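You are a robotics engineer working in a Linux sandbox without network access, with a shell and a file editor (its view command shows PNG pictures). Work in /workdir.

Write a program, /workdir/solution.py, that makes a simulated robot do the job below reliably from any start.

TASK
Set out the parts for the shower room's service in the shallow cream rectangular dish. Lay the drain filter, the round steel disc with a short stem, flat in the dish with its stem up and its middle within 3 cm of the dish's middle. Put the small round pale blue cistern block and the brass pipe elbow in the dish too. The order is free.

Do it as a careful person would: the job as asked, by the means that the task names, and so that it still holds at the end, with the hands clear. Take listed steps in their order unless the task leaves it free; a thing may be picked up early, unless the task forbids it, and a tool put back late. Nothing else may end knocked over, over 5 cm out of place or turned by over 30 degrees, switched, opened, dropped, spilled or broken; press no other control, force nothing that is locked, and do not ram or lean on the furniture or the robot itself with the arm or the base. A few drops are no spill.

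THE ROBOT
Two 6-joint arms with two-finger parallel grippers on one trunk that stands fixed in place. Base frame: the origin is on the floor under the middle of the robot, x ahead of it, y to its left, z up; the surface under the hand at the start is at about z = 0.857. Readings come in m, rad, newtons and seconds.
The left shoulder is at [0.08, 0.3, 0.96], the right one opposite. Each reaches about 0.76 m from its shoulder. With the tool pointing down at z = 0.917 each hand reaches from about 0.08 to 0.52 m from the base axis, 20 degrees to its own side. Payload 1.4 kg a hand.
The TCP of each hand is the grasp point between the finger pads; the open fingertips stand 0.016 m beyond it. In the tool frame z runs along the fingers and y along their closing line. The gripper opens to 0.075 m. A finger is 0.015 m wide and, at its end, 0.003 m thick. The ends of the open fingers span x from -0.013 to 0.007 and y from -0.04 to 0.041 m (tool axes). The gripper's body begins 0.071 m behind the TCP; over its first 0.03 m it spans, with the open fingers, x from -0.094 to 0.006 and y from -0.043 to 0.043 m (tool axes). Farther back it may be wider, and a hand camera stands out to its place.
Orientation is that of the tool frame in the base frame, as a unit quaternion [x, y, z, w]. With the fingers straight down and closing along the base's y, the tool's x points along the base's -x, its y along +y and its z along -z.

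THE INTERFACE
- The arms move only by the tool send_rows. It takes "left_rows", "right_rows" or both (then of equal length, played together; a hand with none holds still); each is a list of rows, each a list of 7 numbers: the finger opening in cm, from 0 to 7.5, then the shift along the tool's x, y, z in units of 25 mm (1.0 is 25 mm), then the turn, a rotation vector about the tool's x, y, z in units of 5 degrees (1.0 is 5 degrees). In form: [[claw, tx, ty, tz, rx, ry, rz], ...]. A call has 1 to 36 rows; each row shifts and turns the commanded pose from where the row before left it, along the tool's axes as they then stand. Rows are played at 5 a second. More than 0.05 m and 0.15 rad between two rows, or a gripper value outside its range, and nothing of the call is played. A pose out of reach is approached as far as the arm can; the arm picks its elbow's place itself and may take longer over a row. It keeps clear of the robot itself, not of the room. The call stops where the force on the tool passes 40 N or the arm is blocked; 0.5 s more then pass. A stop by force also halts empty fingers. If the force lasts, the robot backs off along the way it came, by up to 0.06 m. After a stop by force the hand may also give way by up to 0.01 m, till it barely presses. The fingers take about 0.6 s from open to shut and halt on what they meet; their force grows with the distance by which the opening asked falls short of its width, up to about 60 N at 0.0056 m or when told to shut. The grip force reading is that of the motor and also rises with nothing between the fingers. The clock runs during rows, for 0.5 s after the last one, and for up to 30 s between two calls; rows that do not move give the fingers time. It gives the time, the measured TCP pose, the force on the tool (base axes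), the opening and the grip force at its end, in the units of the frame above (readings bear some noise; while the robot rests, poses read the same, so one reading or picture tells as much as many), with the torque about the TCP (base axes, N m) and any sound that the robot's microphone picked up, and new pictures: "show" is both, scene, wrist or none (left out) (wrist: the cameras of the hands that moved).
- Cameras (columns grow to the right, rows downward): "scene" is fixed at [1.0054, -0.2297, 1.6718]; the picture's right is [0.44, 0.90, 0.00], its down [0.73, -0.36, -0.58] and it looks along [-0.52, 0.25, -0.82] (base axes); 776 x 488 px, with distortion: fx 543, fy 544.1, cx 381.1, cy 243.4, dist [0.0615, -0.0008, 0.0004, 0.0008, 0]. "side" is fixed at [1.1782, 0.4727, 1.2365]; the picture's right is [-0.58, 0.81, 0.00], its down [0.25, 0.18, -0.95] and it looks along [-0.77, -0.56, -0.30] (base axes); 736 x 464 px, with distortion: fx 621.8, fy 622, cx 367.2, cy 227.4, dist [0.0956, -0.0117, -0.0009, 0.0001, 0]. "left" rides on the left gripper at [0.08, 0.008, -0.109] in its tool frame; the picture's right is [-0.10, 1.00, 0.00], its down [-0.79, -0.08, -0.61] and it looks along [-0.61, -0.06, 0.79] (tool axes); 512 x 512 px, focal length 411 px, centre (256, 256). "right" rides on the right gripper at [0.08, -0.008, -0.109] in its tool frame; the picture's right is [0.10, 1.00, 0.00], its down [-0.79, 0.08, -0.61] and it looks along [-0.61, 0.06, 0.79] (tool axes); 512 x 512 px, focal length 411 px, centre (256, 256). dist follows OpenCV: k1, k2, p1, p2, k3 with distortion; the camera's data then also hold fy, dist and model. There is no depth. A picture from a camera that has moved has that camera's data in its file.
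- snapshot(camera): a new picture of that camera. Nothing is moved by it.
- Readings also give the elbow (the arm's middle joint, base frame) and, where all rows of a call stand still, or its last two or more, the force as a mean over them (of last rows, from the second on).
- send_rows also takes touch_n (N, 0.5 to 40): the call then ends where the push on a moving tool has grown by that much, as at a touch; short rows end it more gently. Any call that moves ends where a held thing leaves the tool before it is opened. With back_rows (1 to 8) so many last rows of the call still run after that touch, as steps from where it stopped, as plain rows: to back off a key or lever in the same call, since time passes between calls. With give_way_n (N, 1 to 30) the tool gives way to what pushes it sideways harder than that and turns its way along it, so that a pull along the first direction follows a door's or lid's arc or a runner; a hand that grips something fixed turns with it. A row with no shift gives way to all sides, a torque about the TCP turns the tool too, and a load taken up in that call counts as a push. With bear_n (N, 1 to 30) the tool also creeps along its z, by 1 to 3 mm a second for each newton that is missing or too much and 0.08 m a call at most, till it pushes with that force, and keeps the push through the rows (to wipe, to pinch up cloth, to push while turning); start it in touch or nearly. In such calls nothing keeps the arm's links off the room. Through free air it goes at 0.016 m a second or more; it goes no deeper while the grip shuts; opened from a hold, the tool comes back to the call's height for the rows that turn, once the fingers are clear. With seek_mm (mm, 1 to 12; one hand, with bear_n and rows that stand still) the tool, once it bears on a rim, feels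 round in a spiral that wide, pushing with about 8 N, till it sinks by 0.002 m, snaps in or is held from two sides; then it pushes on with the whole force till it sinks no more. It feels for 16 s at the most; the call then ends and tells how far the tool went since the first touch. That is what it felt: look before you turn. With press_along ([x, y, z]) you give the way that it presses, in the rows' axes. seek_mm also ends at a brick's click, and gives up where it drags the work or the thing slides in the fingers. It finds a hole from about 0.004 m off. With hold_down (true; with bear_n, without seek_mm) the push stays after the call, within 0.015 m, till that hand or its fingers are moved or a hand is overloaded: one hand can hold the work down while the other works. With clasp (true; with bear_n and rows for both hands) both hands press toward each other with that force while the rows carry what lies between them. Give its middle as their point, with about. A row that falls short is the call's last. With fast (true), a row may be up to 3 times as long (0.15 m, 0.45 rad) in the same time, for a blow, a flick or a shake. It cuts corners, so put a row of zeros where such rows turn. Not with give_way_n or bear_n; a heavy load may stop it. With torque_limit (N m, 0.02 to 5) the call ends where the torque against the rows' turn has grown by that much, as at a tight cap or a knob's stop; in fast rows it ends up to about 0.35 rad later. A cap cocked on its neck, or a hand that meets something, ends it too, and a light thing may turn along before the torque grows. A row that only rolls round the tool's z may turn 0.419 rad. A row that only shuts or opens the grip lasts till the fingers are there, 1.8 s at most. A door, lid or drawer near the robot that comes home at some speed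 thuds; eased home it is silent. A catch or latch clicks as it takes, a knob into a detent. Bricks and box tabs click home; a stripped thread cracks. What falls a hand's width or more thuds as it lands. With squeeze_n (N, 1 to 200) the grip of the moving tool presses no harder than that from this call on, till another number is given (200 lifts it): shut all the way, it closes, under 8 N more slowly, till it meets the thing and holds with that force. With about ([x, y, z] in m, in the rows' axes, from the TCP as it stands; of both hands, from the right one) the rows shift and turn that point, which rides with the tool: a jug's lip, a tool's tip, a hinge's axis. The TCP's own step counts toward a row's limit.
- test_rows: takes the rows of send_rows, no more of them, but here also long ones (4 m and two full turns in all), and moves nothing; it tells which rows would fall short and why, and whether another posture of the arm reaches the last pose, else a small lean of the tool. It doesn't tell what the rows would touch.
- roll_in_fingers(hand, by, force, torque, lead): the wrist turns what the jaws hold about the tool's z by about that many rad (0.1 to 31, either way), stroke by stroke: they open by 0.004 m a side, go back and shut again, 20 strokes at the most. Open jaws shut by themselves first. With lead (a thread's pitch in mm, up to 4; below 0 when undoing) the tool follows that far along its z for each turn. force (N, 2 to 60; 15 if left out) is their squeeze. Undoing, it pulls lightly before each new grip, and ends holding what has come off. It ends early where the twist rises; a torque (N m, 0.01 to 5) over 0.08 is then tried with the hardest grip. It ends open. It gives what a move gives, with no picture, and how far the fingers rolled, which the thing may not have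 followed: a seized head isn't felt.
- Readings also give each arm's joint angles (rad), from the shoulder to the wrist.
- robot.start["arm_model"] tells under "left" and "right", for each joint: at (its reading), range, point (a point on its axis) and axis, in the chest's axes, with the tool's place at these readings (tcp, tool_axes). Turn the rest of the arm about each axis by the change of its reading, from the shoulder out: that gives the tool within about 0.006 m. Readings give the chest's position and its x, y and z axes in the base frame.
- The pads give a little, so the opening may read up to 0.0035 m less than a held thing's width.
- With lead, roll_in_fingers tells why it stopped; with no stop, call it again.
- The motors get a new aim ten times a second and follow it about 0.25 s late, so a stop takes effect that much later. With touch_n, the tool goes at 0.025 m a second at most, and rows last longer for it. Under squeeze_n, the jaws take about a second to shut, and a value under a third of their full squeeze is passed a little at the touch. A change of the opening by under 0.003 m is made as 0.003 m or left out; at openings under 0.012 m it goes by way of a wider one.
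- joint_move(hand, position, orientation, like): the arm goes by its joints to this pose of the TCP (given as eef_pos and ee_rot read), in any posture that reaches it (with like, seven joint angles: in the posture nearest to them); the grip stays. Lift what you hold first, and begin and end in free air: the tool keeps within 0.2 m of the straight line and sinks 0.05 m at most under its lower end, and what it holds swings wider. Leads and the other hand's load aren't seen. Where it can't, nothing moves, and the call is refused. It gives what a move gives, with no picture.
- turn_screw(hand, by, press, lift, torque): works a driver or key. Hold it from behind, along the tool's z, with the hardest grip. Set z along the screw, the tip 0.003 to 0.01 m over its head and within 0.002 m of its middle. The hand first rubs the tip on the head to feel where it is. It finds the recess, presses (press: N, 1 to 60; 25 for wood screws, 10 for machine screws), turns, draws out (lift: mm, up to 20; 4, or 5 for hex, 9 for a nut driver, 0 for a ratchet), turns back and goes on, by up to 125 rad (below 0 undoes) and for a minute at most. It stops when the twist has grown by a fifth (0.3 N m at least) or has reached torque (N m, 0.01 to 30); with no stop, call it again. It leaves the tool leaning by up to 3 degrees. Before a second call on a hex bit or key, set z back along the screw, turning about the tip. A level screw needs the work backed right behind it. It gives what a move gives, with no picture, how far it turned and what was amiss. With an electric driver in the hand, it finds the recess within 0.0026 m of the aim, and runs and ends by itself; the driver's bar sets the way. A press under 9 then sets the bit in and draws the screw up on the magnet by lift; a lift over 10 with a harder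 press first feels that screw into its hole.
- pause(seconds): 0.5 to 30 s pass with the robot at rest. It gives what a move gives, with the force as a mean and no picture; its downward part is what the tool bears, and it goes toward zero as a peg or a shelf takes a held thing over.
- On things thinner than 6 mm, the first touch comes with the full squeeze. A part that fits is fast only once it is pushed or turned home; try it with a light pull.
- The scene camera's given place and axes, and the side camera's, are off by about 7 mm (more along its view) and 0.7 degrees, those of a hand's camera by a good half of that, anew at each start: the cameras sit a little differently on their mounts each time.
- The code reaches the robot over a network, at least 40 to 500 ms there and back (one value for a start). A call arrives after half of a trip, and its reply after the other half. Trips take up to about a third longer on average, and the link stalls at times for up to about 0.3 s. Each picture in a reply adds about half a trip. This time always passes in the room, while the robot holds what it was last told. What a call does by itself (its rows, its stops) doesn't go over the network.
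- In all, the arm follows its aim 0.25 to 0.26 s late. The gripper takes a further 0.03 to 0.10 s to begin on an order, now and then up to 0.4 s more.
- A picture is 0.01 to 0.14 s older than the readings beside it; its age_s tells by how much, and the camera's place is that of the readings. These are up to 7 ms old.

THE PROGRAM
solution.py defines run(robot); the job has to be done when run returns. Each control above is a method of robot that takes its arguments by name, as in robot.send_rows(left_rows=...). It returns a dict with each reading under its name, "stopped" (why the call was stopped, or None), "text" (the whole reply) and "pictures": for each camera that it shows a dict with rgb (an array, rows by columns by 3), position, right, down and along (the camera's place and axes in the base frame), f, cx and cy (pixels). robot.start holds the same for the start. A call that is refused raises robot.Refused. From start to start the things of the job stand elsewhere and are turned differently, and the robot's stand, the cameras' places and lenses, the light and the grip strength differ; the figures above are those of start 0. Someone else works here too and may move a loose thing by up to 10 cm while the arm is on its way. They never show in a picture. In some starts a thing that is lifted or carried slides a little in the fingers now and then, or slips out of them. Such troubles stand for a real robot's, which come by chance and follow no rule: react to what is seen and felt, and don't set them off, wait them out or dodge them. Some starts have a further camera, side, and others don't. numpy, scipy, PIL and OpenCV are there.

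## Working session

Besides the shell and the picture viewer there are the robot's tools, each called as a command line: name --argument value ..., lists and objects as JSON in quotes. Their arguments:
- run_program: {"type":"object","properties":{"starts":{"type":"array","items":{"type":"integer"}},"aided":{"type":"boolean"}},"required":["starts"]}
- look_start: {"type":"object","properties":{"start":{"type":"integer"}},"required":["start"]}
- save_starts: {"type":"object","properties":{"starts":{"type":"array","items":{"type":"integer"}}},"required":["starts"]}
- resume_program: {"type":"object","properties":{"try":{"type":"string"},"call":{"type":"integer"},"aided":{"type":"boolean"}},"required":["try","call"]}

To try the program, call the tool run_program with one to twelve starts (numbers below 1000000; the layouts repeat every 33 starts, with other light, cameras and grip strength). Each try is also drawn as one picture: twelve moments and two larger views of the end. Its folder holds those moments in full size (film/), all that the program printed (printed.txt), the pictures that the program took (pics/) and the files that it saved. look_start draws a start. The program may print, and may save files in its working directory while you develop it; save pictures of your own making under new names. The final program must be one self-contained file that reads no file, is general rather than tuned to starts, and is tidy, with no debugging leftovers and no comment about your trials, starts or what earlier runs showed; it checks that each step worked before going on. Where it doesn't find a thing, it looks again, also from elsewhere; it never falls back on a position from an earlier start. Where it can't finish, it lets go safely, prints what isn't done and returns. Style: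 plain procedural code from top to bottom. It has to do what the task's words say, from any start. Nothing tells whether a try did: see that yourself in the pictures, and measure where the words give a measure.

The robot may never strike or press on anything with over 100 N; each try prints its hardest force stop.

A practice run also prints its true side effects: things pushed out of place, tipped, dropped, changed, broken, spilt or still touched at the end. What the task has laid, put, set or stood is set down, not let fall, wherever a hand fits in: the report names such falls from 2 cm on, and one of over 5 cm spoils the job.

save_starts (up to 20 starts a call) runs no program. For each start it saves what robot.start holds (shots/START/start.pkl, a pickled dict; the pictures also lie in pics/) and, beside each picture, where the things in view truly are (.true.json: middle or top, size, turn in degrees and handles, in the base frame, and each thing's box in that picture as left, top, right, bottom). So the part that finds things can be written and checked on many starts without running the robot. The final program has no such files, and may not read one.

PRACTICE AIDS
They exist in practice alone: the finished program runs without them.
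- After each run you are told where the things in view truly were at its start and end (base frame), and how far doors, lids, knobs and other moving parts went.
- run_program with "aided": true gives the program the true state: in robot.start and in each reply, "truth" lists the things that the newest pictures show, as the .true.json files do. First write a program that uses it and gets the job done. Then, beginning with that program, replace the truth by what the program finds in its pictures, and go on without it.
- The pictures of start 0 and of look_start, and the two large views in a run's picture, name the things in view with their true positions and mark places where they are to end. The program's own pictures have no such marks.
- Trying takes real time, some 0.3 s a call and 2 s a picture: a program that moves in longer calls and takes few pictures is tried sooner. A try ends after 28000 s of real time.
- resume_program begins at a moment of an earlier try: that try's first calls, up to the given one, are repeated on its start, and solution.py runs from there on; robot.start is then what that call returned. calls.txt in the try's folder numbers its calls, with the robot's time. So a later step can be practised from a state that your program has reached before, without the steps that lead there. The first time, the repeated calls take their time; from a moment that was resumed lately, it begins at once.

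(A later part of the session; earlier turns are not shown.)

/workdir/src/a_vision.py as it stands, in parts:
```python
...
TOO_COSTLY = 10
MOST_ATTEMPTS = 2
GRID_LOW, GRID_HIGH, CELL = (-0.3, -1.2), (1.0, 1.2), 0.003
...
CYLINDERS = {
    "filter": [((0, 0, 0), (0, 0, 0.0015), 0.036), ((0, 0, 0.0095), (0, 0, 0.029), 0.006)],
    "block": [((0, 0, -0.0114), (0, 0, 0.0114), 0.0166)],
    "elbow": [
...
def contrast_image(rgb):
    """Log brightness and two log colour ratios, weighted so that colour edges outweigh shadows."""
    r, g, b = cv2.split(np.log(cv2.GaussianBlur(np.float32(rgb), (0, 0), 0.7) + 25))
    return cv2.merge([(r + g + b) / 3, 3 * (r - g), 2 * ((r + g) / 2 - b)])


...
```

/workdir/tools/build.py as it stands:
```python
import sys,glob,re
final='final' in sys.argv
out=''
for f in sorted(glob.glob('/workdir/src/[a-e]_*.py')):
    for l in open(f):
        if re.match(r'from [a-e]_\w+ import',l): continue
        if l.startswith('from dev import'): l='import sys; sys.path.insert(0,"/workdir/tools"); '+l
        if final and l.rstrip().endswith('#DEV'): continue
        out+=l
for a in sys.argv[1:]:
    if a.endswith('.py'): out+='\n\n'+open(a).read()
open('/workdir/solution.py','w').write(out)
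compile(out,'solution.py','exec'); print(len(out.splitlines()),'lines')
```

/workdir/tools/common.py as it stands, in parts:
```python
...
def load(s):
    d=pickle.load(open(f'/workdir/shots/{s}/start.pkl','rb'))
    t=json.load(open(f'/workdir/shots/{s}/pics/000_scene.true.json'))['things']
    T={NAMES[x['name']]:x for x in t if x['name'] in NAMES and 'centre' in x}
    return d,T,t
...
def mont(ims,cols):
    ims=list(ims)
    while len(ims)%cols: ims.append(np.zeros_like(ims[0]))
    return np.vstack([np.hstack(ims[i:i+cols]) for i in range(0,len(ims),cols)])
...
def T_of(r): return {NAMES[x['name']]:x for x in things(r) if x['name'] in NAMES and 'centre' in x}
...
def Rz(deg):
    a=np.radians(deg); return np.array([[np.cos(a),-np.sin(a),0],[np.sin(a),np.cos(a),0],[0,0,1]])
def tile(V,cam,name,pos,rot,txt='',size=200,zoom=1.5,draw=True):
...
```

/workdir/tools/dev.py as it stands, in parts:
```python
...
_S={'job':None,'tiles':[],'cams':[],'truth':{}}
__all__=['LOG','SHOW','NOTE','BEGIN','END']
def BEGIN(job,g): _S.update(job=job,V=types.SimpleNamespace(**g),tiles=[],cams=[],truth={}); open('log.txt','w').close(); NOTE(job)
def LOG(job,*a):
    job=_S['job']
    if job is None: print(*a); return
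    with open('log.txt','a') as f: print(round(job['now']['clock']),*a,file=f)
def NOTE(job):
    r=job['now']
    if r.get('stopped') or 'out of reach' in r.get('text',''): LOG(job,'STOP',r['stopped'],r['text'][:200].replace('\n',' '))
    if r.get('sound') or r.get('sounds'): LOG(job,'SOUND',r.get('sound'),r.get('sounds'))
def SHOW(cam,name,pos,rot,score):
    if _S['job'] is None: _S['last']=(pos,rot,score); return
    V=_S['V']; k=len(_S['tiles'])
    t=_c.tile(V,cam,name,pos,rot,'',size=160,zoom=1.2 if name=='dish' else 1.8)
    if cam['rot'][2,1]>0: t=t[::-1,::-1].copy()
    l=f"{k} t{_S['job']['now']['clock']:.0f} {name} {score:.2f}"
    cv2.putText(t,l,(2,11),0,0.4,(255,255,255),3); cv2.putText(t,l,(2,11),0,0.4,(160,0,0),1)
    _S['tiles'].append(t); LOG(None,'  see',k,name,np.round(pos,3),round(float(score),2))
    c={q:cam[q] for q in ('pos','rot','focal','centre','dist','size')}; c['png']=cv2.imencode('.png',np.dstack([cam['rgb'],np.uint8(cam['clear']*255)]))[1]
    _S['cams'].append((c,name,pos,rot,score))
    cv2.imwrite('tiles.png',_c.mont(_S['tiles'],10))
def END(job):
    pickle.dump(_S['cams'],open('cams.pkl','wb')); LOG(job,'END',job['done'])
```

```bash
cd /workdir; cat runs/006_start3/log.txt | cut -c1-170; ls runs/006_start3
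```

```text
1    move left [0.397 0.303 0.947] [-1.7 -0.3  0.4] [[-3, -9, -12, -7, -4, -4], [3, 11, 10, 5, 4, 4]]
3    move left [0.33  0.302 1.027] [-1.7 -1.7 -0.8] [[-3, -5, -12, -7, -4, 4], [6, 11, 4, 5, 5, 4]]
5    move right [ 0.398 -0.299  0.947] [-3.2 -0.9  1.1] [[-3, -6, -15, -7, -4, -4], [3, 11, 10, 3, 4, 4]]
6    move right [ 0.33  -0.299  1.027] [ 0.6 -0.   0.1] [[-3, -11, -15, -7, -4, -4], [3, 11, 15, 3, 4, 6]]
6   see 0 filter [0.624 0.251 0.865] 0.73
6   see 1 elbow [ 0.565 -0.258  0.876] 0.57
6   see 2 block [ 0.724 -0.199  0.877] 0.89
6  grasp left filter cost 0.0 az 0.0 tilt 40.0 hi 0 sh 0.0 open 0.046 grip 8 spare 0.072
6  release left filter cost 0.0 spot [-0.     0.     0.004] swing 0.0 nod 0.0 spare 0.067
6  grasp right filter cost 247.2 az 8.0 tilt 58.0 hi 0 sh 0.006 open 0.046 grip 9 spare -0.074
6  release right filter cost 0.1 spot [-0.     0.     0.004] swing 0.0 nod -3.0 spare 0.09
6 fetch filter left
16    move left [0.438 0.099 1.036] [-0.5  1.1  0.8] [[-3, -5, -14, -7, -3, 1], [6, 14, 4, 3, 5, 4]]
16   see 3 dish [0.564 0.034 0.859] 0.74
16  dish left shift [3.  6.4 6.7] twist [-0.4  0.3  0.2]
18    move left [0.557 0.249 0.969] [2.1 0.8 2. ] [[-3, -5, -2, -11, -3, -4], [6, 9, 4, 3, 5, 4]]
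18   see 4 filter [0.623 0.252 0.868] 0.83
18  grasp left filter cost 0.0 az 0.0 tilt 40.0 hi 0 sh 0.0 open 0.046 grip 8 spare 0.077
18  grasp left filter cost 0.0 az 0.0 tilt 40.0 hi 0 sh 0.0 open 0.046 grip 8 spare 0.077
20    move left [0.599 0.254 0.937] [ 1.5  1.3 -3.3] [[-3, -13, -2, -11, -3, -4], [3, 9, 9, 3, 3, 5]]
20   see 5 filter [0.625 0.252 0.868] 0.69
20  follow filter [1.4 0.  0.5]
22    move left [0.621 0.252 0.926] [-1.6 -1.3 -0.7] [[-1, -13, -5, -11, -3, -4], [3, 11, 9, 2, 3, 5]]
24    move left [0.621 0.252 0.898] [0.3 0.5 0.3] [[-1, -13, -5, -6, -3, -3], [2, 13, 5, 2, 3, 5]]
24   see 6 filter [0.624 0.251 0.867] 0.67
24  follow filter [-0.9 -0.7 -1.2]
27  closed 0.0106 27.9
27  release left filter cost 0.0 spot [-0.     0.     0.004] swing 0.0 nod 0.0 spare 0.071
29    move left [0.621 0.253 0.934] [-2.2 -0.6 -6.9] [[-1, -19, -9, -11, -3, -4], [3, 11, 9, 0, 3, 5]]
30    move left [0.621 0.253 0.934] [ 0.7 -0.3  1.3] [[-1, -16, -11, -6, -3, -4], [4, 11, 9, 0, 5, 5]]
34    move left [0.565 0.044 0.937] [-0.3 -0.5 -1.8] [[-1, -19, -8, -11, -3, -4], [3, 8, 9, -1, 1, 4]]
35    move left [0.565 0.044 0.9  ] [-0.5  0.4 -0.9] [[-1, -19, -8, -17, -4, -4], [3, 6, 13, -1, 1, 4]]
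36    down [ 1.7 -1.4  2.1] [1.4, -0.9, 2.5]
39    move left [0.566 0.043 0.955] [ 1.5  0.3 -0.3] [[-1, -18, -11, -11, -3, -4], [3, 8, 9, 7, 1, 4]]
41    move left [0.438 0.099 1.036] [-2.1  2.2  4.5] [[-2, -4, -21, -11, 0, -4], [3, 8, 9, 10, 1, 4]]
41   see 7 dish [0.57  0.04  0.864] 0.77
41  dish left shift [ 1.2  4.1 10.2] twist [-1.2  1.   0.6]
41   see 8 filter [0.565 0.044 0.877] 0.64
41  lies filter [ 3.   1.3 11.7] above 6.2 tilt 1.7
44    move left [0.33  0.302 1.035] [-0.5  1.1 -1.1] [[-2, -10, -21, -11, 0, -4], [1, 8, 12, 4, 2, 1]]
44   see 9 elbow [ 0.565 -0.258  0.876] 0.58
44   see 10 block [ 0.724 -0.199  0.877] 0.89
44  grasp left elbow cost 164.4 az -3.0 tilt 58.0 hi 0 sh 0.006 open 0.075 grip 3 spare -0.039
44  release left elbow cost 0.3 spot [-0.03   0.009  0.004] swing 0.0 nod -6.0 spare 0.109
44  grasp right elbow cost 0.4 az -40.0 tilt 34.0 hi 0 sh 0.0 open 0.074 grip 1 spare 0.076
44  release right elbow cost 0.0 spot [-0.06   0.018  0.004] swing 0.0 nod 0.0 spare 0.029
44 fetch elbow right
55    move right [ 0.435 -0.036  1.022] [2.5 1.2 2.3] [[-3, -11, -10, -3, -4, -4], [4, 10, 15, 3, 2, 0]]
55   see 11 dish [0.573 0.041 0.867] 0.81
55  dish right shift [-0.6  6.1  5.2] twist [ 0.5  2.6 -0.3]
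55   see 12 filter [0.566 0.037 0.876] 0.61
55  lies filter [-4.7  2.3 10.9] above 5.8 tilt 0.9
58    move right [ 0.518 -0.253  0.987] [-0.3 -1.8  1.2] [[0, -11, -22, -3, -3, 0], [4, 19, 15, 12, 2, 0]]
58   see 13 elbow [ 0.564 -0.265  0.878] 0.67
58  grasp right elbow cost 0.4 az -39.0 tilt 34.0 hi 0 sh 0.0 open 0.074 grip 1 spare 0.091
58  grasp right elbow cost 0.4 az -39.0 tilt 34.0 hi 0 sh 0.0 open 0.074 grip 1 spare 0.091
63    move right [ 0.549 -0.256  0.929] [-2.6 -0.2 -7.7] [[0, -11, -22, -7, -3, 0], [4, 10, 13, 12, 5, 5]]
64    move right [ 0.549 -0.256  0.929] [4.  0.5 0.7] [[0, -18, -10, -7, -3, 0], [4, 10, 13, 12, 8, 4]]
65    move right [ 0.549 -0.256  0.929] [-1.2 -0.6 -0. ] [[0, -15, -10, -7, -3, -1], [4, 10, 8, 12, 8, 4]]
65   see 14 elbow [ 0.581 -0.284  0.878] 0.01
65  follow elbow None
66    move right [ 0.548 -0.257  0.955] [2.1 0.2 2.3] [[0, -15, -9, -7, -3, 0], [4, 10, 13, 5, 5, 5]]
70    move right [ 0.447 -0.028  1.035] [-0.1 -1.8  0.3] [[0, -15, -16, -7, -2, -6], [7, 14, 13, 7, 5, 5]]
70   see 15 dish [0.568 0.042 0.865] 0.82
70  dish right shift [-0.7  6.1  6.5] twist [ 0.4  3.  -0.2]
70   see 16 elbow [0.579 0.066 0.866] 0.14
70   see 17 filter [0.565 0.036 0.877] 0.63
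70  lies filter [-4.8  3.1 11.9] above 6.5 tilt 1.3
75    move right [ 0.33  -0.299  1.035] [-2.6  1.  -0.6] [[-3, -8, -16, -7, -1, -2], [7, 14, 5, 8, 5, 5]]
75   see 18 elbow [ 0.646 -0.235  0.876] 0.58
75   see 19 block [ 0.724 -0.199  0.877] 0.89
75  grasp left elbow cost 296.3 az 7.0 tilt 58.0 hi 0 sh 0.006 open 0.074 grip 1 spare -0.081
75  release left elbow cost 0.3 spot [-0.024  0.009  0.004] swing 0.0 nod -6.0 spare 0.112
75  grasp right elbow cost 0.4 az -41.0 tilt 40.0 hi 0 sh 0.0 open 0.074 grip 1 spare 0.026
75  release right elbow cost 0.0 spot [-0.06  -0.018  0.004] swing 0.0 nod 0.0 spare 0.037
75 fetch elbow right
86    move right [ 0.447 -0.028  1.035] [-1.   0.9  2. ] [[-3, -8, -13, -7, -1, -2], [6, 16, 5, 5, 7, 4]]
86   see 20 dish [0.567 0.041 0.865] 0.83
86  dish right shift [-0.9  6.8  6.7] twist [ 0.4  3.1 -0.2]
86   see 21 filter [0.564 0.036 0.878] 0.62
86  lies filter [-4.9  3.9 12.6] above 7.2 tilt 1.5
90    move right [ 0.572 -0.234  0.972] [-0.4 -0.7 -3.2] [[-3, -8, -13, -8, -1, 0], [6, 12, 5, 5, 7, 4]]
90   see 22 elbow [ 0.643 -0.24   0.882] 0.59
90  grasp right elbow cost 0.4 az -43.0 tilt 40.0 hi 0 sh 0.0 open 0.074 grip 1 spare 0.026
90  grasp right elbow cost 0.4 az -43.0 tilt 40.0 hi 0 sh 0.0 open 0.074 grip 1 spare 0.026
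94    move right [ 0.629 -0.231  0.933] [0.2 0.5 1.5] [[-3, -8, -9, -8, -1, 0], [5, 12, 5, 3, 8, 7]]
94   see 23 elbow [ 0.646 -0.231  0.883] 0.71
94  follow elbow [3.5 9.6 1.2]
96    move right [ 0.648 -0.233  0.922] [ 0.  -0.2  0.6] [[-3, -8, -9, -8, -1, 0], [5, 12, 5, 3, 8, 7]]
97    move right [ 0.648 -0.233  0.894] [-1.4  1.8 -3.4] [[-3, -8, -9, -14, -1, 0], [5, 12, 9, 3, 8, 7]]
99    move right [ 0.648 -0.233  0.894] [-0.7  0.2 -3.4] [[-4, -9, -9, -8, -4, -2], [5, 12, 1, 3, 8, 7]]
100    move right [ 0.648 -0.233  0.894] [-0.4  0.2 -0.9] [[-4, -9, -17, -8, -4, -4], [5, 12, 1, 8, 8, 7]]
100   see 24 elbow [ 0.646 -0.234  0.884] 0.73
100  follow elbow [-0.2 -3.1  1. ]
103  closed 0.043 28.9
103  release right elbow cost 0.9 spot [0.066 0.027 0.004] swing 20.0 nod 0.0 spare 0.029
106    move right [ 0.649 -0.233  0.936] [-1.6  0.5 -0.5] [[-3, -8, -9, -8, -1, 0], [5, 12, 5, 3, 8, 7]]
113    move right [0.525 0.103 0.932] [-2.1 -1.1 -2.2] [[-3, -8, -17, -8, -5, -6], [4, 14, 5, 2, 8, 7]]
114    move right [0.525 0.103 0.895] [3.7 2.7 5.5] [[-3, -8, -17, 5, -4, -7], [4, 17, 7, 2, 8, 7]]
116    down [4.5 2.5 8.5] [3.0, 2.5, 4.3]
119    move right [0.529 0.106 0.955] [2.4 1.9 5.5] [[-3, -8, -17, -8, -5, -6], [4, 14, 5, 2, 8, 7]]
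121    move right [ 0.447 -0.028  1.035] [-1.6 -0.7 -4.9] [[-3, -10, -17, -8, -5, -6], [4, 14, -3, 2, 8, 4]]
121   see 25 dish [0.569 0.038 0.866] 0.8
121  dish right shift [-2.6  9.   5.9] twist [ 0.2  2.9 -0.1]
121   see 26 elbow [0.529 0.101 0.885] 0.75
121  lies elbow [66.7 23.9 19.1] above 4.3 tilt 0.1
121   see 27 filter [0.565 0.038 0.878] 0.63
121  lies filter [-3.5  3.  12.4] above 6.9 tilt 1.6
127    move right [ 0.33  -0.299  1.035] [ 0.3 -1.5  3.3] [[2, -6, -17, -8, -1, 2], [4, 14, 1, 1, 8, 4]]
127   see 28 block [ 0.724 -0.199  0.877] 0.9
127  grasp left block cost 404.1 az 0.0 tilt 58.0 hi 0.006 sh 0.006 open 0.068 grip 8 spare -0.111
127  release left block cost 0.2 spot [-0.072  0.018  0.004] swing 0.0 nod -3.0 spare 0.101
127  grasp right block cost 0.1 az 0.0 tilt 50.0 hi 0.0 sh 0.0 open 0.068 grip 8 spare 0.02
127  release right block cost 0.0 spot [-0.06  -0.027  0.004] swing 0.0 nod 0.0 spare 0.074
127 fetch block right
134    move right [ 0.447 -0.028  1.035] [ 3.5 -2.1  0.2] [[2, -6, -16, -8, -1, 2], [8, 13, 1, 5, 5, 9]]
134   see 29 dish [0.566 0.044 0.865] 0.79
134  dish right shift [-1.5  6.9  6.8] twist [ 0.2  2.9 -0.2]
134   see 30 elbow [0.529 0.102 0.884] 0.74
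134  lies elbow [66.7 24.2 19. ] above 4.2 tilt 0.1
134   see 31 filter [0.566 0.038 0.877] 0.63
134  lies filter [-3.4  2.3 12. ] above 6.7 tilt 1.4
139    move right [ 0.635 -0.203  0.959] [1.4 2.8 2.4] [[-1, -6, -10, -8, 0, 2], [8, 12, 1, 5, 5, 7]]
139   see 32 block [ 0.731 -0.201  0.88 ] 0.65
139  grasp right block cost 0.3 az 0.0 tilt 50.0 hi 0.0 sh 0.0 open 0.068 grip 8 spare 0.015
139  grasp right block cost 0.3 az 0.0 tilt 50.0 hi 0.0 sh 0.0 open 0.068 grip 8 spare 0.015
142    move right [ 0.707 -0.204  0.93 ] [-1.1  0.4  2.5] [[-2, -6, -20, -3, -2, 0], [8, 20, 1, 5, 5, 7]]
142   see 33 block [ 0.724 -0.199  0.886] 0.66
142  follow block [-6.8  1.4  5.7]
144    move right [ 0.72  -0.2    0.924] [-0.8  1.5  1.2] [[-2, -6, -20, -3, -2, 0], [8, 20, 1, 5, 5, 7]]
145    move right [ 0.72  -0.2    0.896] [-2.5 -1.4 -5. ] [[-1, -6, -20, 0, -2, 0], [8, 22, -11, 5, 5, 7]]
146    move right [ 0.72  -0.2    0.896] [-1.6  1.5 -3.9] [[-1, -6, -31, 0, -2, 0], [8, 23, -11, 12, 5, 7]]
147    move right [ 0.72  -0.2    0.896] [ 2.9 -1.2  4.2] [[2, -6, -18, 0, -2, 0], [8, 23, -11, 9, 5, 7]]
148    move right [ 0.72  -0.2    0.896] [-0.3  1.8 -1.9] [[2, -10, -18, -5, -2, 0], [6, 23, -5, 9, 5, 7]]
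148   see 34 block [ 0.731 -0.195  0.886] 0.69
148  follow block [7.3 4.4 0.1]
151  closed 0.0331 26.9
151  release right block cost 0.2 spot [-0.072  0.027  0.004] swing -20.0 nod 0.0 spare 0.13
154    move right [ 0.718 -0.198  0.934] [ 0.5  0.5 -3.4] [[-2, -6, -20, -3, -2, 0], [8, 20, 1, 5, 5, 7]]
157    move right [ 0.544 -0.037  0.929] [-3.8 -0.1 -9.3] [[-2, -13, -20, -3, -2, 0], [7, 20, -4, 5, 10, 8]]
158    move right [ 0.544 -0.037  0.929] [ 1.9 -0.2 -0.7] [[-2, -16, -18, 1, -2, 0], [7, 20, -4, 5, 13, 7]]
160    move right [ 0.544 -0.037  0.892] [2.8 2.7 4. ] [[-2, -13, -20, 2, -2, -1], [6, 20, 2, 5, 11, 8]]
161    down [4.7 3.7 6.7] [1.9, 1.3, 4.0]
164    move right [ 0.549 -0.034  0.955] [1.4 0.4 2.6] [[-2, -11, -18, -3, -2, 0], [7, 20, -4, 8, 10, 8]]
166    move right [ 0.447 -0.028  1.035] [-0.6  1.1 -2.4] [[-2, -11, -16, -3, -2, -5], [6, 15, -4, 5, 10, 8]]
166   see 35 dish [0.567 0.043 0.865] 0.81
166  dish right shift [-1.   6.8  7.3] twist [ 0.5  3.  -0.3]
166   see 36 elbow [0.528 0.101 0.885] 0.76
166  lies elbow [66.5 24.8 19.7] above 4.9 tilt 0.1
166   see 37 filter [0.566 0.038 0.878] 0.57
166  lies filter [-3.   2.3 12.1] above 6.7 tilt 1.4
166   see 38 block [ 0.553 -0.038  0.886] 0.66
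166  lies block [-75.   31.4  20.3] above 4.4 tilt 0.1
172    move right [ 0.33  -0.299  1.035] [ 2.7 -0.   2.4] [[-3, -11, -16, -3, -3, -3], [6, 15, 1, 9, 10, 8]]
172 END {'elbow', 'filter', 'block'}
calls.txt
cams.pkl
film
film.png
log.txt
pics
printed.txt
solution.py
tiles.png
```

View /workdir/runs/006_start3/tiles.png

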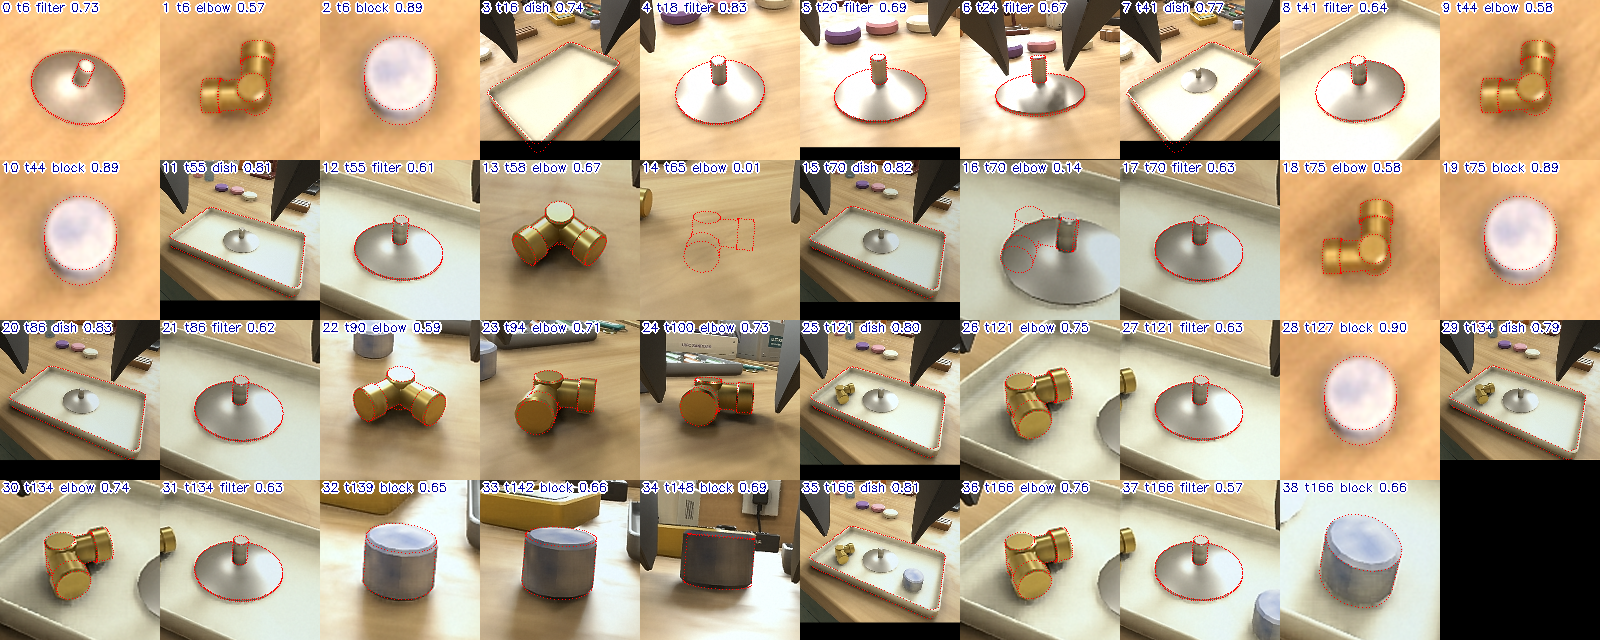

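```bash
cd /workdir; export OMP_NUM_THREADS=1 OPENBLAS_NUM_THREADS=1; cat >> tools/common.py <<'E'
def cams(V,run):
    out=[]
    for c,name,pos,rot,score in pickle.load(open(f'{run}/cams.pkl','rb')):
        out.append((c,name,pos,rot,score))
    return out
def opened(V,c):
    if 'rgb' not in c:
        im=cv2.imdecode(c['png'],-1); c['rgb']=im[...,:3].copy(); c['clear']=np.float32(im[...,3]/255); c['contrast']=V.contrast_image(c['rgb'])
    return c
E
cat > /tmp/z.py <<'E'
import sys; sys.path[:0]=['/workdir/tools','/workdir/src']
from common import *
import c_arm as V
C=cams(V,sys.argv[1]); ims=[]
for k in map(int,sys.argv[2:]):
    c,n,p,R,s=C[k]; opened(V,c); ims.append(tile(V,c,n,p,R,size=520,zoom=1.1)[::-1,::-1])
cv2.imwrite('view/a.png',mont(ims,3))
E
python3 /tmp/z.py runs/006_start3 32 33 34 5 6 11
```

```text
(no output)
```

View /workdir/view/a.png

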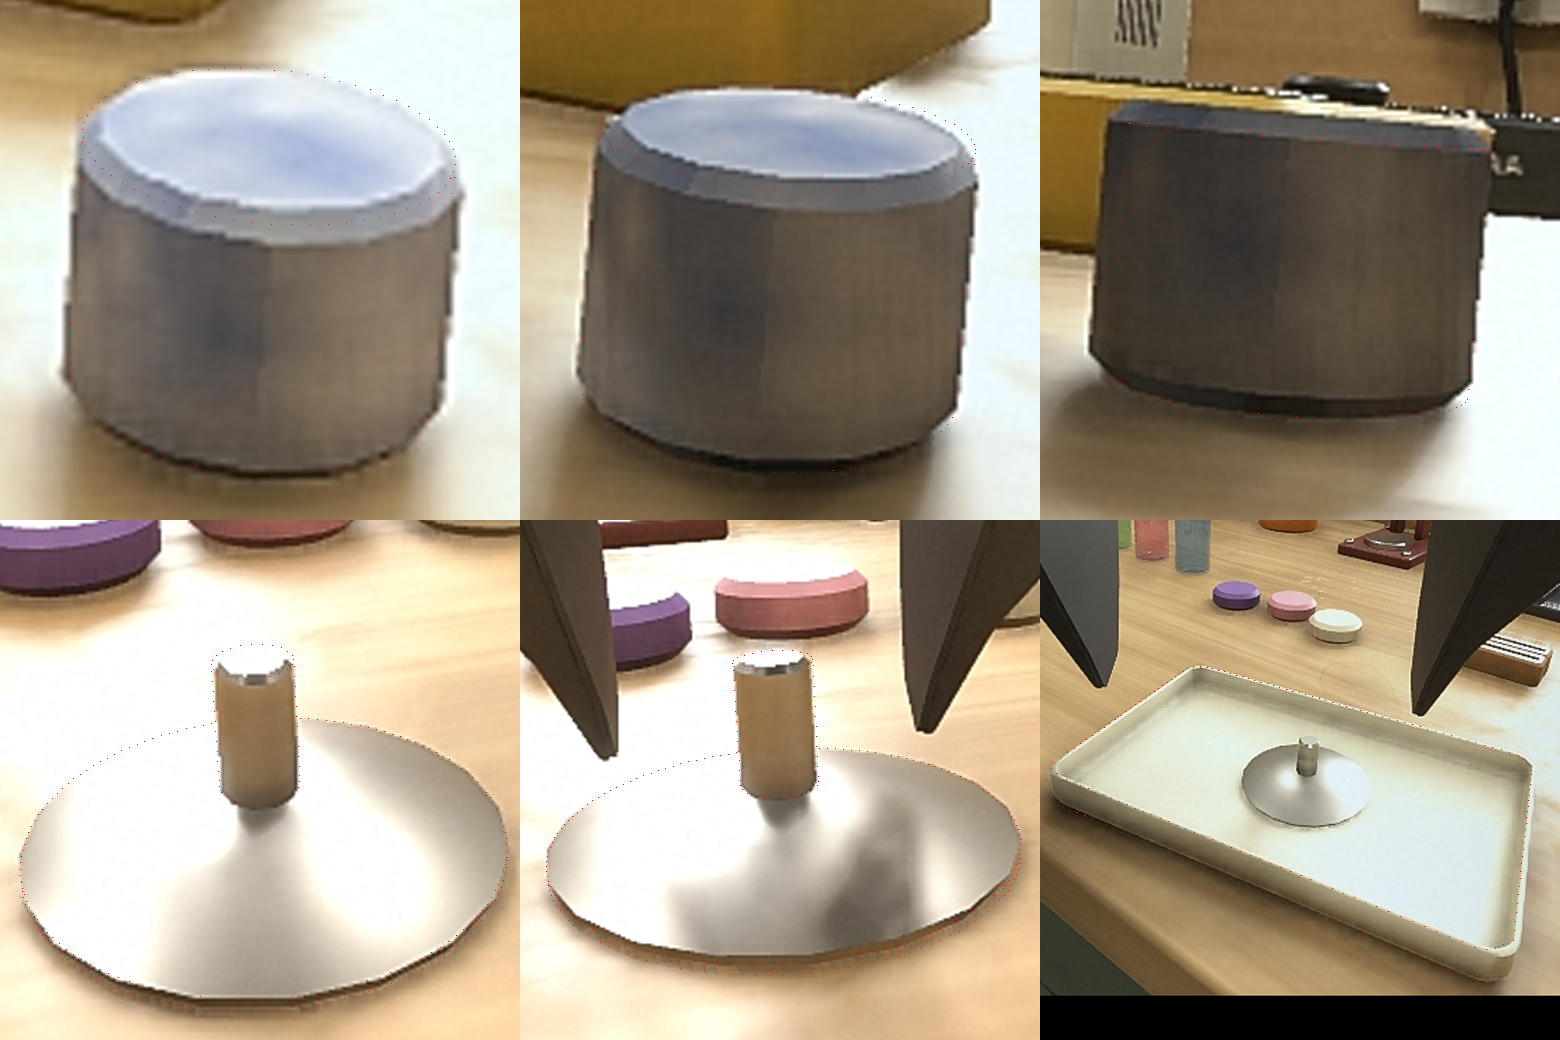

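```bash
cd /workdir; export OMP_NUM_THREADS=1 OPENBLAS_NUM_THREADS=1; python3 - <<'E'
s=open('src/a_vision.py').read()
s=s.replace('''"filter": [((0, 0, 0), (0, 0, 0.0015), 0.036), ((0, 0, 0.0095), (0, 0, 0.029), 0.006)],''','''"filter": [((0, 0, 0), (0, 0, 0.002), 0.0366), ((0, 0, 0.0095), (0, 0, 0.029), 0.006)],''')
s=s.replace('''"block": [((0, 0, -0.0114), (0, 0, 0.0114), 0.0166)],''','''"block": [((0, 0, -0.0101), (0, 0, 0.0101), 0.0168), ((0, 0, -0.012), (0, 0, 0.012), 0.0154)],''')
open('src/a_vision.py','w').write(s)
s=open('tools/dev.py').read()
s=s.replace("def BEGIN(job,g): _S.update(","""class _P:
    def __init__(s,r): s._r=r
    def __getattr__(s,k):
        v=getattr(s._r,k)
        if k not in('snapshot','send_rows'): return v
        def f(**a):
            r=v(**a)
            if k=='snapshot' and r.get('truth'): _S['truth'].update(_c.T_of(r))
            return r
        return f
def BEGIN(job,g): job['robot']=_P(job['robot']); _S.update(moves=[],""")
s=s.replace("    r=job['now']\n","    r=job['now']\n    if 'left' in job: _S['moves'].append(({h:(job[h]['aim'],job[h]['opening']) for h in('left','right')},{k:v for k,v in r.items() if k not in('pictures','truth')}))\n")
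s=s.replace("    _S['cams'].append(","    c['truth']=dict(_S['truth']); c['t']=_S['job']['now']['clock']; c['table']=_S['job']['table']\n    _S['cams'].append(")
s=s.replace("def END(job):\n","""def END(job):
    pickle.dump(_S['moves'],open('moves.pkl','wb'))
    if _S['truth']:
        job['robot'].snapshot(camera='scene'); T=_S['truth']; D=T['dish']; out=[]; ok=True
        for n in('filter','elbow','block'):
            q=(np.array(T[n]['centre'])-D['centre'])@_c.Rz(D['yaw']); h=T[n]['foot_top_z'][0]-D['foot_top_z'][0]
            ok&=bool(h<.008 and (np.hypot(*q[:2])<.03 and T[n]['tilt']<5 if n=='filter' else abs(q[0])<.105 and abs(q[1])<.06))
            out.append(f"{n} {q[0]*1000:.0f},{q[1]*1000:.0f} h{h*1000:.0f} tilt{T[n]['tilt']}")
        LOG(job,'TRUTH','OK' if ok else 'FAIL',' | '.join(out))
""")
open('tools/dev.py','w').write(s)
E
sed -i 's/^MOST_ATTEMPTS = 2/MOST_ATTEMPTS = 4/' src/a_vision.py; python3 tools/build.py
```

```text
1053 lines
```

run_program --starts '[0,1,4,7,11,2]' --aided true

```text
start 0: the program ran to its end; ended at 223 s after 110 calls; force stops 0; side effects: none; picture: runs/007_start0/film.png
truly, at the start (base frame, m): drain hair trap middle [0.662, 0.261, 0.872], turned -14.0 degrees; cream welcome tray top [0.623, 0.015, 0.862], turned 81.0 degrees; cistern block middle [0.736, -0.2, 0.869], turned -92.0 degrees; cream welcome tray middle [0.623, 0.015, 0.867], turned 81.0 degrees; brass elbow middle [0.494, -0.264, 0.868], turned 107.0 degrees; rechargeable cell middle [0.779, -0.329, 0.868], turned -99.0 degrees; rechargeable cell middle [0.775, -0.366, 0.868], turned -100.0 degrees; rechargeable cell middle [0.782, -0.298, 0.868], turned -98.0 degrees; sewing things drawer middle [0.608, -0.553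, 0.682], slid to 0.0 (shut 0.0, open 0.304); cell tray middle [0.818, -0.334, 0.866], turned -97.0 degrees; flat key middle [0.79, -0.449, 0.861], turned 103.0 degrees; plain soap round middle [0.834, 0.238, 0.866], turned 83.0 degrees; spare soaps drawer middle [0.675, 0.025, 0.682], slid to 0.0 (shut 0.0, open 0.304); torch switch middle [0.506, -0.733, 0.902], slid to -0.0 (shut 0.0, open 0.003); wind-up torch middle [0.538, -0.725, 0.88], turned -77.0 degrees
truly, at the end (base frame, m): drain hair trap middle [0.638, 0.03, 0.876], turned -41.0 degrees; cream welcome tray top [0.624, 0.015, 0.862], turned 81.0 degrees; cistern block middle [0.636, 0.074, 0.876], turned -64.0 degrees; cream welcome tray middle [0.624, 0.015, 0.867], turned 81.0 degrees; brass elbow middle [0.6, -0.063, 0.872], turned 160.0 degrees
truly, parts that move: sewing things drawer slides from 0 (shut) to 304 (open) mm: 0 at the start, 0 to 0 on the way, 0 at the end; spare soaps drawer slides from 0 (shut) to 304 (open) mm: 0 at the start, 0 to 0 on the way, 0 at the end; torch switch slides from 0 (shut) to 3 (open) mm: -0 at the start, -0 to -0 on the way, -0 at the end; door keys drawer slides from 0 (shut) to 304 (open) mm: 0 at the start, 0 to 0 on the way, 0 at the end; cell test key slides from 0 (shut) to 3 (open) mm: -0 at the start, -0 to -0 on the way, -0 at the end; torch crank turns from -1e+06 (shut) to 1e+06 (open) degrees: -0 at the start, -0 to -0 on the way, -0 at the end

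start 1: the program ran to its end; ended at 147 s after 80 calls; force stops 0; side effects: none; picture: runs/007_start1/film.png
truly, at the start (base frame, m): drain hair trap middle [0.615, 0.297, 0.868], turned 134.0 degrees; cream welcome tray top [0.588, 0.046, 0.857], turned -174.0 degrees; cistern block middle [0.728, -0.095, 0.865], turned -84.0 degrees; cream welcome tray middle [0.588, 0.046, 0.863], turned -174.0 degrees; brass elbow middle [0.729, -0.244, 0.864], turned 140.0 degrees; plain soap round middle [0.778, 0.33, 0.862], turned 93.0 degrees; spare soaps drawer middle [0.657, 0.094, 0.677], slid to 0.0 (shut 0.0, open 0.304); plain soap round middle [0.784, 0.21, 0.862], turned 93.0 degrees; sewing things drawer middle [0.684, -0.487, 0.677], slid to 0.0 (shut 0.0, open 0.304); plain soap round middle [0.796, 0.271, 0.862], turned 93.0 degrees; rechargeable cell middle [0.818, -0.276, 0.864], turned -91.0 degrees; rechargeable cell middle [0.816, -0.239, 0.864], turned -89.0 degrees; rechargeable cell middle [0.815, -0.207, 0.864], turned -89.0 degrees; wind-up torch middle [0.643, -0.668, 0.876], turned -67.0 degrees; travel bottle middle [0.823, 0.442, 0.902], turned 93.0 degrees
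truly, at the end (base frame, m): drain hair trap middle [0.588, 0.032, 0.872], turned 108.0 degrees; cream welcome tray top [0.588, 0.046, 0.857], turned -174.0 degrees; cistern block middle [0.644, 0.032, 0.869], turned -61.0 degrees; cream welcome tray middle [0.588, 0.046, 0.863], turned -174.0 degrees; brass elbow middle [0.522, 0.063, 0.868], turned 164.0 degrees
truly, parts that move: spare soaps drawer slides from 0 (shut) to 304 (open) mm: 0 at the start, 0 to 0 on the way, 0 at the end; sewing things drawer slides from 0 (shut) to 304 (open) mm: 0 at the start, 0 to 0 on the way, 0 at the end; cell test key slides from 0 (shut) to 3 (open) mm: -0 at the start, -0 to -0 on the way, -0 at the end; door keys drawer slides from 0 (shut) to 304 (open) mm: 0 at the start, 0 to 0 on the way, 0 at the end

start 4: the program ran to its end; ended at 227 s after 93 calls; force stops 0; side effects: cistern block was let fall 3 cm into its place; picture: runs/007_start4/film.png
truly, at the start (base frame, m): drain hair trap middle [0.599, -0.231, 0.883], turned 134.0 degrees; cream welcome tray top [0.559, -0.419, 0.872], turned -30.0 degrees; cistern block middle [0.463, -0.631, 0.88], turned 118.0 degrees; cream welcome tray middle [0.559, -0.419, 0.878], turned -30.0 degrees; brass elbow middle [0.3, -0.595, 0.879], turned 15.0 degrees; spare soaps drawer middle [0.572, -0.391, 0.692], slid to 0.0 (shut 0.0, open 0.304); card stand middle [0.696, -0.513, 0.879], turned 52.0 degrees; plain soap round middle [0.745, -0.387, 0.877], turned 52.0 degrees
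truly, at the end (base frame, m): drain hair trap middle [0.567, -0.405, 0.887], turned 114.0 degrees; cream welcome tray top [0.56, -0.42, 0.872], turned -30.0 degrees; cistern block middle [0.492, -0.43, 0.884], turned 142.0 degrees; cream welcome tray middle [0.56, -0.42, 0.878], turned -30.0 degrees; brass elbow middle [0.628, -0.447, 0.883], turned 72.0 degrees; spare soaps drawer middle [0.572, -0.391, 0.692], slid to 0.0 (shut 0.0, open 0.304); card stand middle [0.696, -0.513, 0.879], turned 52.0 degrees; plain soap round middle [0.745, -0.387, 0.877], turned 52.0 degrees
truly, parts that move: spare soaps drawer slides from 0 (shut) to 304 (open) mm: 0 at the start, 0 to 0 on the way, 0 at the end; cell test key slides from 0 (shut) to 3 (open) mm: -0 at the start, -0 to -0 on the way, -0 at the end; door keys drawer slides from 0 (shut) to 304 (open) mm: 0 at the start, 0 to 0 on the way, 0 at the end

start 7: the program crashed; ended at 108 s after 53 calls; force stops 0; side effects: welcome tray is still touched; picture: runs/007_start7/film.png
truly, at the start (base frame, m): drain hair trap middle [0.52, 0.302, 0.882], turned -94.0 degrees; cream welcome tray top [0.653, 0.014, 0.871], turned 160.0 degrees; cistern block middle [0.764, -0.199, 0.879], turned -176.0 degrees; cream welcome tray middle [0.653, 0.014, 0.877], turned 160.0 degrees; brass elbow middle [0.622, -0.179, 0.878], turned 140.0 degrees; spare cells drawer middle [0.603, 0.708, 0.691], slid to 0.0 (shut 0.0, open 0.304); sewing things drawer middle [0.715, -0.451, 0.691], slid to 0.0 (shut 0.0, open 0.304); alarm test key middle [0.534, 0.886, 0.903], slid to -0.0 (shut 0.0, open 0.003); smoke alarm middle [0.547, 0.901, 0.884], turned -94.0 degrees; torch switch middle [0.653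, -0.648, 0.911], slid to -0.0 (shut 0.0, open 0.003); wind-up torch middle [0.683, -0.634, 0.889], turned -64.0 degrees; rechargeable cell middle [0.839, -0.233, 0.878], turned -88.0 degrees; rechargeable cell middle [0.835, -0.196, 0.878], turned -86.0 degrees
truly, at the end (base frame, m): drain hair trap middle [0.673, 0.023, 0.886], turned -134.0 degrees; cream welcome tray top [0.667, 0.028, 0.871], turned 159.0 degrees; cistern block middle [0.764, -0.199, 0.879], turned -176.0 degrees; cream welcome tray middle [0.667, 0.028, 0.877], turned 159.0 degrees; brass elbow middle [0.641, 0.084, 0.882], turned 109.0 degrees; card stand middle [0.832, 0.125, 0.878], turned 96.0 degrees; plain soap round middle [0.781, 0.251, 0.876], turned 96.0 degrees; cell tester middle [0.88, -0.051, 0.88], turned -95.0 degrees; plain soap round middle [0.79, 0.312, 0.876], turned 96.0 degrees; cell test key middle [0.893, -0.068, 0.895], slid to -0.0 (shut 0.0, open 0.003); rechargeable cell middle [0.832, -0.165, 0.878], turned -86.0 degrees; plain soap round middle [0.769, 0.37, 0.876], turned 96.0 degrees; rechargeable cell middle [0.835, -0.196, 0.878], turned -86.0 degrees; rechargeable cell middle [0.909, -0.153, 0.878], turned -81.0 degrees; cell tray middle [0.874, -0.192, 0.876], turned -84.0 degrees; rechargeable cell middle [0.839, -0.233, 0.878], turned -88.0 degrees
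truly, parts that move: spare cells drawer slides from 0 (shut) to 304 (open) mm: 0 at the start, 0 to 0 on the way, 0 at the end; sewing things drawer slides from 0 (shut) to 304 (open) mm: 0 at the start, 0 to 0 on the way, 0 at the end; alarm test key slides from 0 (shut) to 3 (open) mm: -0 at the start, -0 to -0 on the way, -0 at the end; torch switch slides from 0 (shut) to 3 (open) mm: -0 at the start, -0 to -0 on the way, -0 at the end; spare soaps drawer slides from 0 (shut) to 304 (open) mm: 0 at the start, 0 to 0 on the way, 0 at the end; cell test key slides from 0 (shut) to 3 (open) mm: -0 at the start, -0 to -0 on the way, -0 at the end
Traceback (most recent call last):
  File "solution.py", line 1047, in run
    fetch(job, name)
    ~~~~~^^^^^^^^^^^
  File "solution.py", line 1020, in fetch
    let_go(job, hand)
    ~~~~~~^^^^^^^^^^^
  File "solution.py", line 975, in let_go
    rise(job, hand, 0.09)
    ~~~~^^^^^^^^^^^^^^^^^
  File "solution.py", line 628, in rise
    move(job, hand, np.r_[pos[:2], job["table"] + height], rot)
    ~~~~^^^^^^^^^^^^^^^^^^^^^^^^^^^^^^^^^^^^^^^^^^^^^^^^^^^^^^^
  File "solution.py", line 604, in move
    if not send(job, hand, poses):
           ~~~~^^^^^^^^^^^^^^^^^^
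  File "solution.py", line 569, in send
    job["now"] = job["robot"].send_rows(**{hand + "_rows": rows}, **options)
                 ~~~~~~~~~~~~~~~~~~~~~~^^^^^^^^^^^^^^^^^^^^^^^^^^^^^^^^^^^^^
  File "/workdir/tools/dev.py", line 11, in f
    r=v(**a)
Refused: row 1 steps farther than a row can; nothing moved

start 11: the program crashed; ended at 46 s after 21 calls; force stops 0; side effects: hair trap is still touched; picture: runs/007_start11/film.png
truly, at the start (base frame, m): drain hair trap middle [0.102, 0.677, 0.874], turned -71.0 degrees; cream welcome tray top [0.352, 0.495, 0.864], turned 66.0 degrees; cistern block middle [0.583, 0.465, 0.871], turned -139.0 degrees; cream welcome tray middle [0.352, 0.495, 0.869], turned 66.0 degrees; brass elbow middle [0.612, 0.359, 0.87], turned 91.0 degrees; rechargeable cell middle [0.701, 0.443, 0.87], turned -42.0 degrees; rechargeable cell middle [0.725, 0.422, 0.87], turned -42.0 degrees; card stand middle [0.499, 0.651, 0.87], turned 140.0 degrees; cell tester middle [0.656, 0.558, 0.872], turned -51.0 degrees; rechargeable cell middle [0.753, 0.398, 0.87], turned -44.0 degrees; cell test key middle [0.677, 0.554, 0.888], slid to -0.0 (shut 0.0, open 0.003); cell tray middle [0.75, 0.452, 0.868], turned -40.0 degrees; plain soap round middle [0.375, 0.705, 0.868], turned 140.0 degrees; rechargeable cell middle [0.748, 0.505, 0.87], turned -36.0 degrees; rechargeable cell middle [0.776, 0.481, 0.87], turned -38.0 degrees; rechargeable cell middle [0.802, 0.459, 0.87], turned -44.0 degrees
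truly, at the end (base frame, m): drain hair trap middle [0.382, 0.517, 0.878], turned -121.0 degrees; cream welcome tray top [0.353, 0.495, 0.864], turned 66.0 degrees; cistern block middle [0.583, 0.465, 0.871], turned -139.0 degrees; cream welcome tray middle [0.353, 0.495, 0.869], turned 66.0 degrees; brass elbow middle [0.612, 0.359, 0.87], turned 91.0 degrees; card stand middle [0.499, 0.651, 0.87], turned 140.0 degrees; plain soap round middle [0.375, 0.705, 0.868], turned 140.0 degrees; plain soap round middle [0.339, 0.755, 0.868], turned 140.0 degrees; cell tester middle [0.656, 0.558, 0.872], turned -51.0 degrees; plain soap round middle [0.283, 0.783, 0.868], turned 140.0 degrees; cell test key middle [0.677, 0.554, 0.888], slid to -0.0 (shut 0.0, open 0.003); rechargeable cell middle [0.701, 0.443, 0.87], turned -42.0 degrees; rechargeable cell middle [0.725, 0.422, 0.87], turned -42.0 degrees; rechargeable cell middle [0.748, 0.505, 0.87], turned -36.0 degrees; cell tray middle [0.75, 0.452, 0.868], turned -40.0 degrees; rechargeable cell middle [0.753, 0.398, 0.87], turned -44.0 degrees
truly, parts that move: cell test key slides from 0 (shut) to 3 (open) mm: -0 at the start, -0 to -0 on the way, -0 at the end; spare soaps drawer slides from 0 (shut) to 304 (open) mm: 0 at the start, 0 to 0 on the way, 0 at the end
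Traceback (most recent call last):
  File "solution.py", line 1047, in run
    fetch(job, name)
    ~~~~~^^^^^^^^^^^
  File "solution.py", line 1020, in fetch
    let_go(job, hand)
    ~~~~~~^^^^^^^^^^^
  File "solution.py", line 975, in let_go
    rise(job, hand, 0.09)
    ~~~~^^^^^^^^^^^^^^^^^
  File "solution.py", line 628, in rise
    move(job, hand, np.r_[pos[:2], job["table"] + height], rot)
    ~~~~^^^^^^^^^^^^^^^^^^^^^^^^^^^^^^^^^^^^^^^^^^^^^^^^^^^^^^^
  File "solution.py", line 604, in move
    if not send(job, hand, poses):
           ~~~~^^^^^^^^^^^^^^^^^^
  File "solution.py", line 569, in send
    job["now"] = job["robot"].send_rows(**{hand + "_rows": rows}, **options)
                 ~~~~~~~~~~~~~~~~~~~~~~^^^^^^^^^^^^^^^^^^^^^^^^^^^^^^^^^^^^^
  File "/workdir/tools/dev.py", line 11, in f
    r=v(**a)
Refused: row 1 steps farther than a row can; nothing moved

start 2: the program crashed; ended at 89 s after 52 calls; force stops 0; side effects: welcome tray was pushed out of place; welcome tray is still touched; picture: runs/007_start2/film.png
truly, at the start (base frame, m): drain hair trap middle [0.701, 0.282, 0.876], turned 70.0 degrees; cream welcome tray top [0.66, -0.001, 0.866], turned 75.0 degrees; cistern block middle [0.751, -0.198, 0.873], turned -14.0 degrees; cream welcome tray middle [0.66, -0.001, 0.871], turned 75.0 degrees; brass elbow middle [0.597, -0.23, 0.872], turned -147.0 degrees; rechargeable cell middle [0.806, -0.343, 0.872], turned -96.0 degrees; rechargeable cell middle [0.803, -0.375, 0.872], turned -97.0 degrees; rechargeable cell middle [0.8, -0.412, 0.872], turned -98.0 degrees; sewing things drawer middle [0.64, -0.604, 0.686], slid to 0.0 (shut 0.0, open 0.304); spare soaps drawer middle [0.687, -0.024, 0.686], slid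 to 0.0 (shut 0.0, open 0.304)
truly, at the end (base frame, m): drain hair trap middle [0.708, 0.063, 0.88], turned 60.0 degrees; cream welcome tray top [0.691, 0.074, 0.866], turned 88.0 degrees; cistern block middle [0.751, -0.198, 0.873], turned -14.0 degrees; cream welcome tray middle [0.691, 0.074, 0.871], turned 88.0 degrees; brass elbow middle [0.731, -0.067, 0.872], turned -149.0 degrees; card stand middle [0.857, -0.058, 0.872], turned 85.0 degrees; plain soap round middle [0.829, 0.075, 0.87], turned 85.0 degrees; cell tester middle [0.873, -0.24, 0.874], turned -106.0 degrees; plain soap round middle [0.849, 0.133, 0.87], turned 85.0 degrees; cell test key middle [0.883, -0.259, 0.89], slid to -0.0 (shut 0.0, open 0.003); rechargeable cell middle [0.806, -0.343, 0.872], turned -96.0 degrees; plain soap round middle [0.838, 0.194, 0.87], turned 85.0 degrees; rechargeable cell middle [0.803, -0.375, 0.872], turned -97.0 degrees; rechargeable cell middle [0.884, -0.345, 0.872], turned -91.0 degrees; cell tray middle [0.842, -0.378, 0.87], turned -95.0 degrees; rechargeable cell middle [0.8, -0.412, 0.872], turned -98.0 degrees
truly, parts that move: sewing things drawer slides from 0 (shut) to 304 (open) mm: 0 at the start, 0 to 0 on the way, 0 at the end; spare soaps drawer slides from 0 (shut) to 304 (open) mm: 0 at the start, 0 to 0 on the way, 0 at the end; cell test key slides from 0 (shut) to 3 (open) mm: -0 at the start, -0 to -0 on the way, -0 at the end; door keys drawer slides from 0 (shut) to 304 (open) mm: 0 at the start, 0 to 0 on the way, 0 at the end
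Traceback (most recent call last):
  File "solution.py", line 1047, in run
    fetch(job, name)
    ~~~~~^^^^^^^^^^^
  File "solution.py", line 1020, in fetch
    let_go(job, hand)
    ~~~~~~^^^^^^^^^^^
  File "solution.py", line 975, in let_go
    rise(job, hand, 0.09)
    ~~~~^^^^^^^^^^^^^^^^^
  File "solution.py", line 628, in rise
    move(job, hand, np.r_[pos[:2], job["table"] + height], rot)
    ~~~~^^^^^^^^^^^^^^^^^^^^^^^^^^^^^^^^^^^^^^^^^^^^^^^^^^^^^^^
  File "solution.py", line 604, in move
    if not send(job, hand, poses):
           ~~~~^^^^^^^^^^^^^^^^^^
  File "solution.py", line 569, in send
    job["now"] = job["robot"].send_rows(**{hand + "_rows": rows}, **options)
                 ~~~~~~~~~~~~~~~~~~~~~~^^^^^^^^^^^^^^^^^^^^^^^^^^^^^^^^^^^^^
  File "/workdir/tools/dev.py", line 11, in f
    r=v(**a)
Refused: row 1 steps farther than a row can; nothing moved
```

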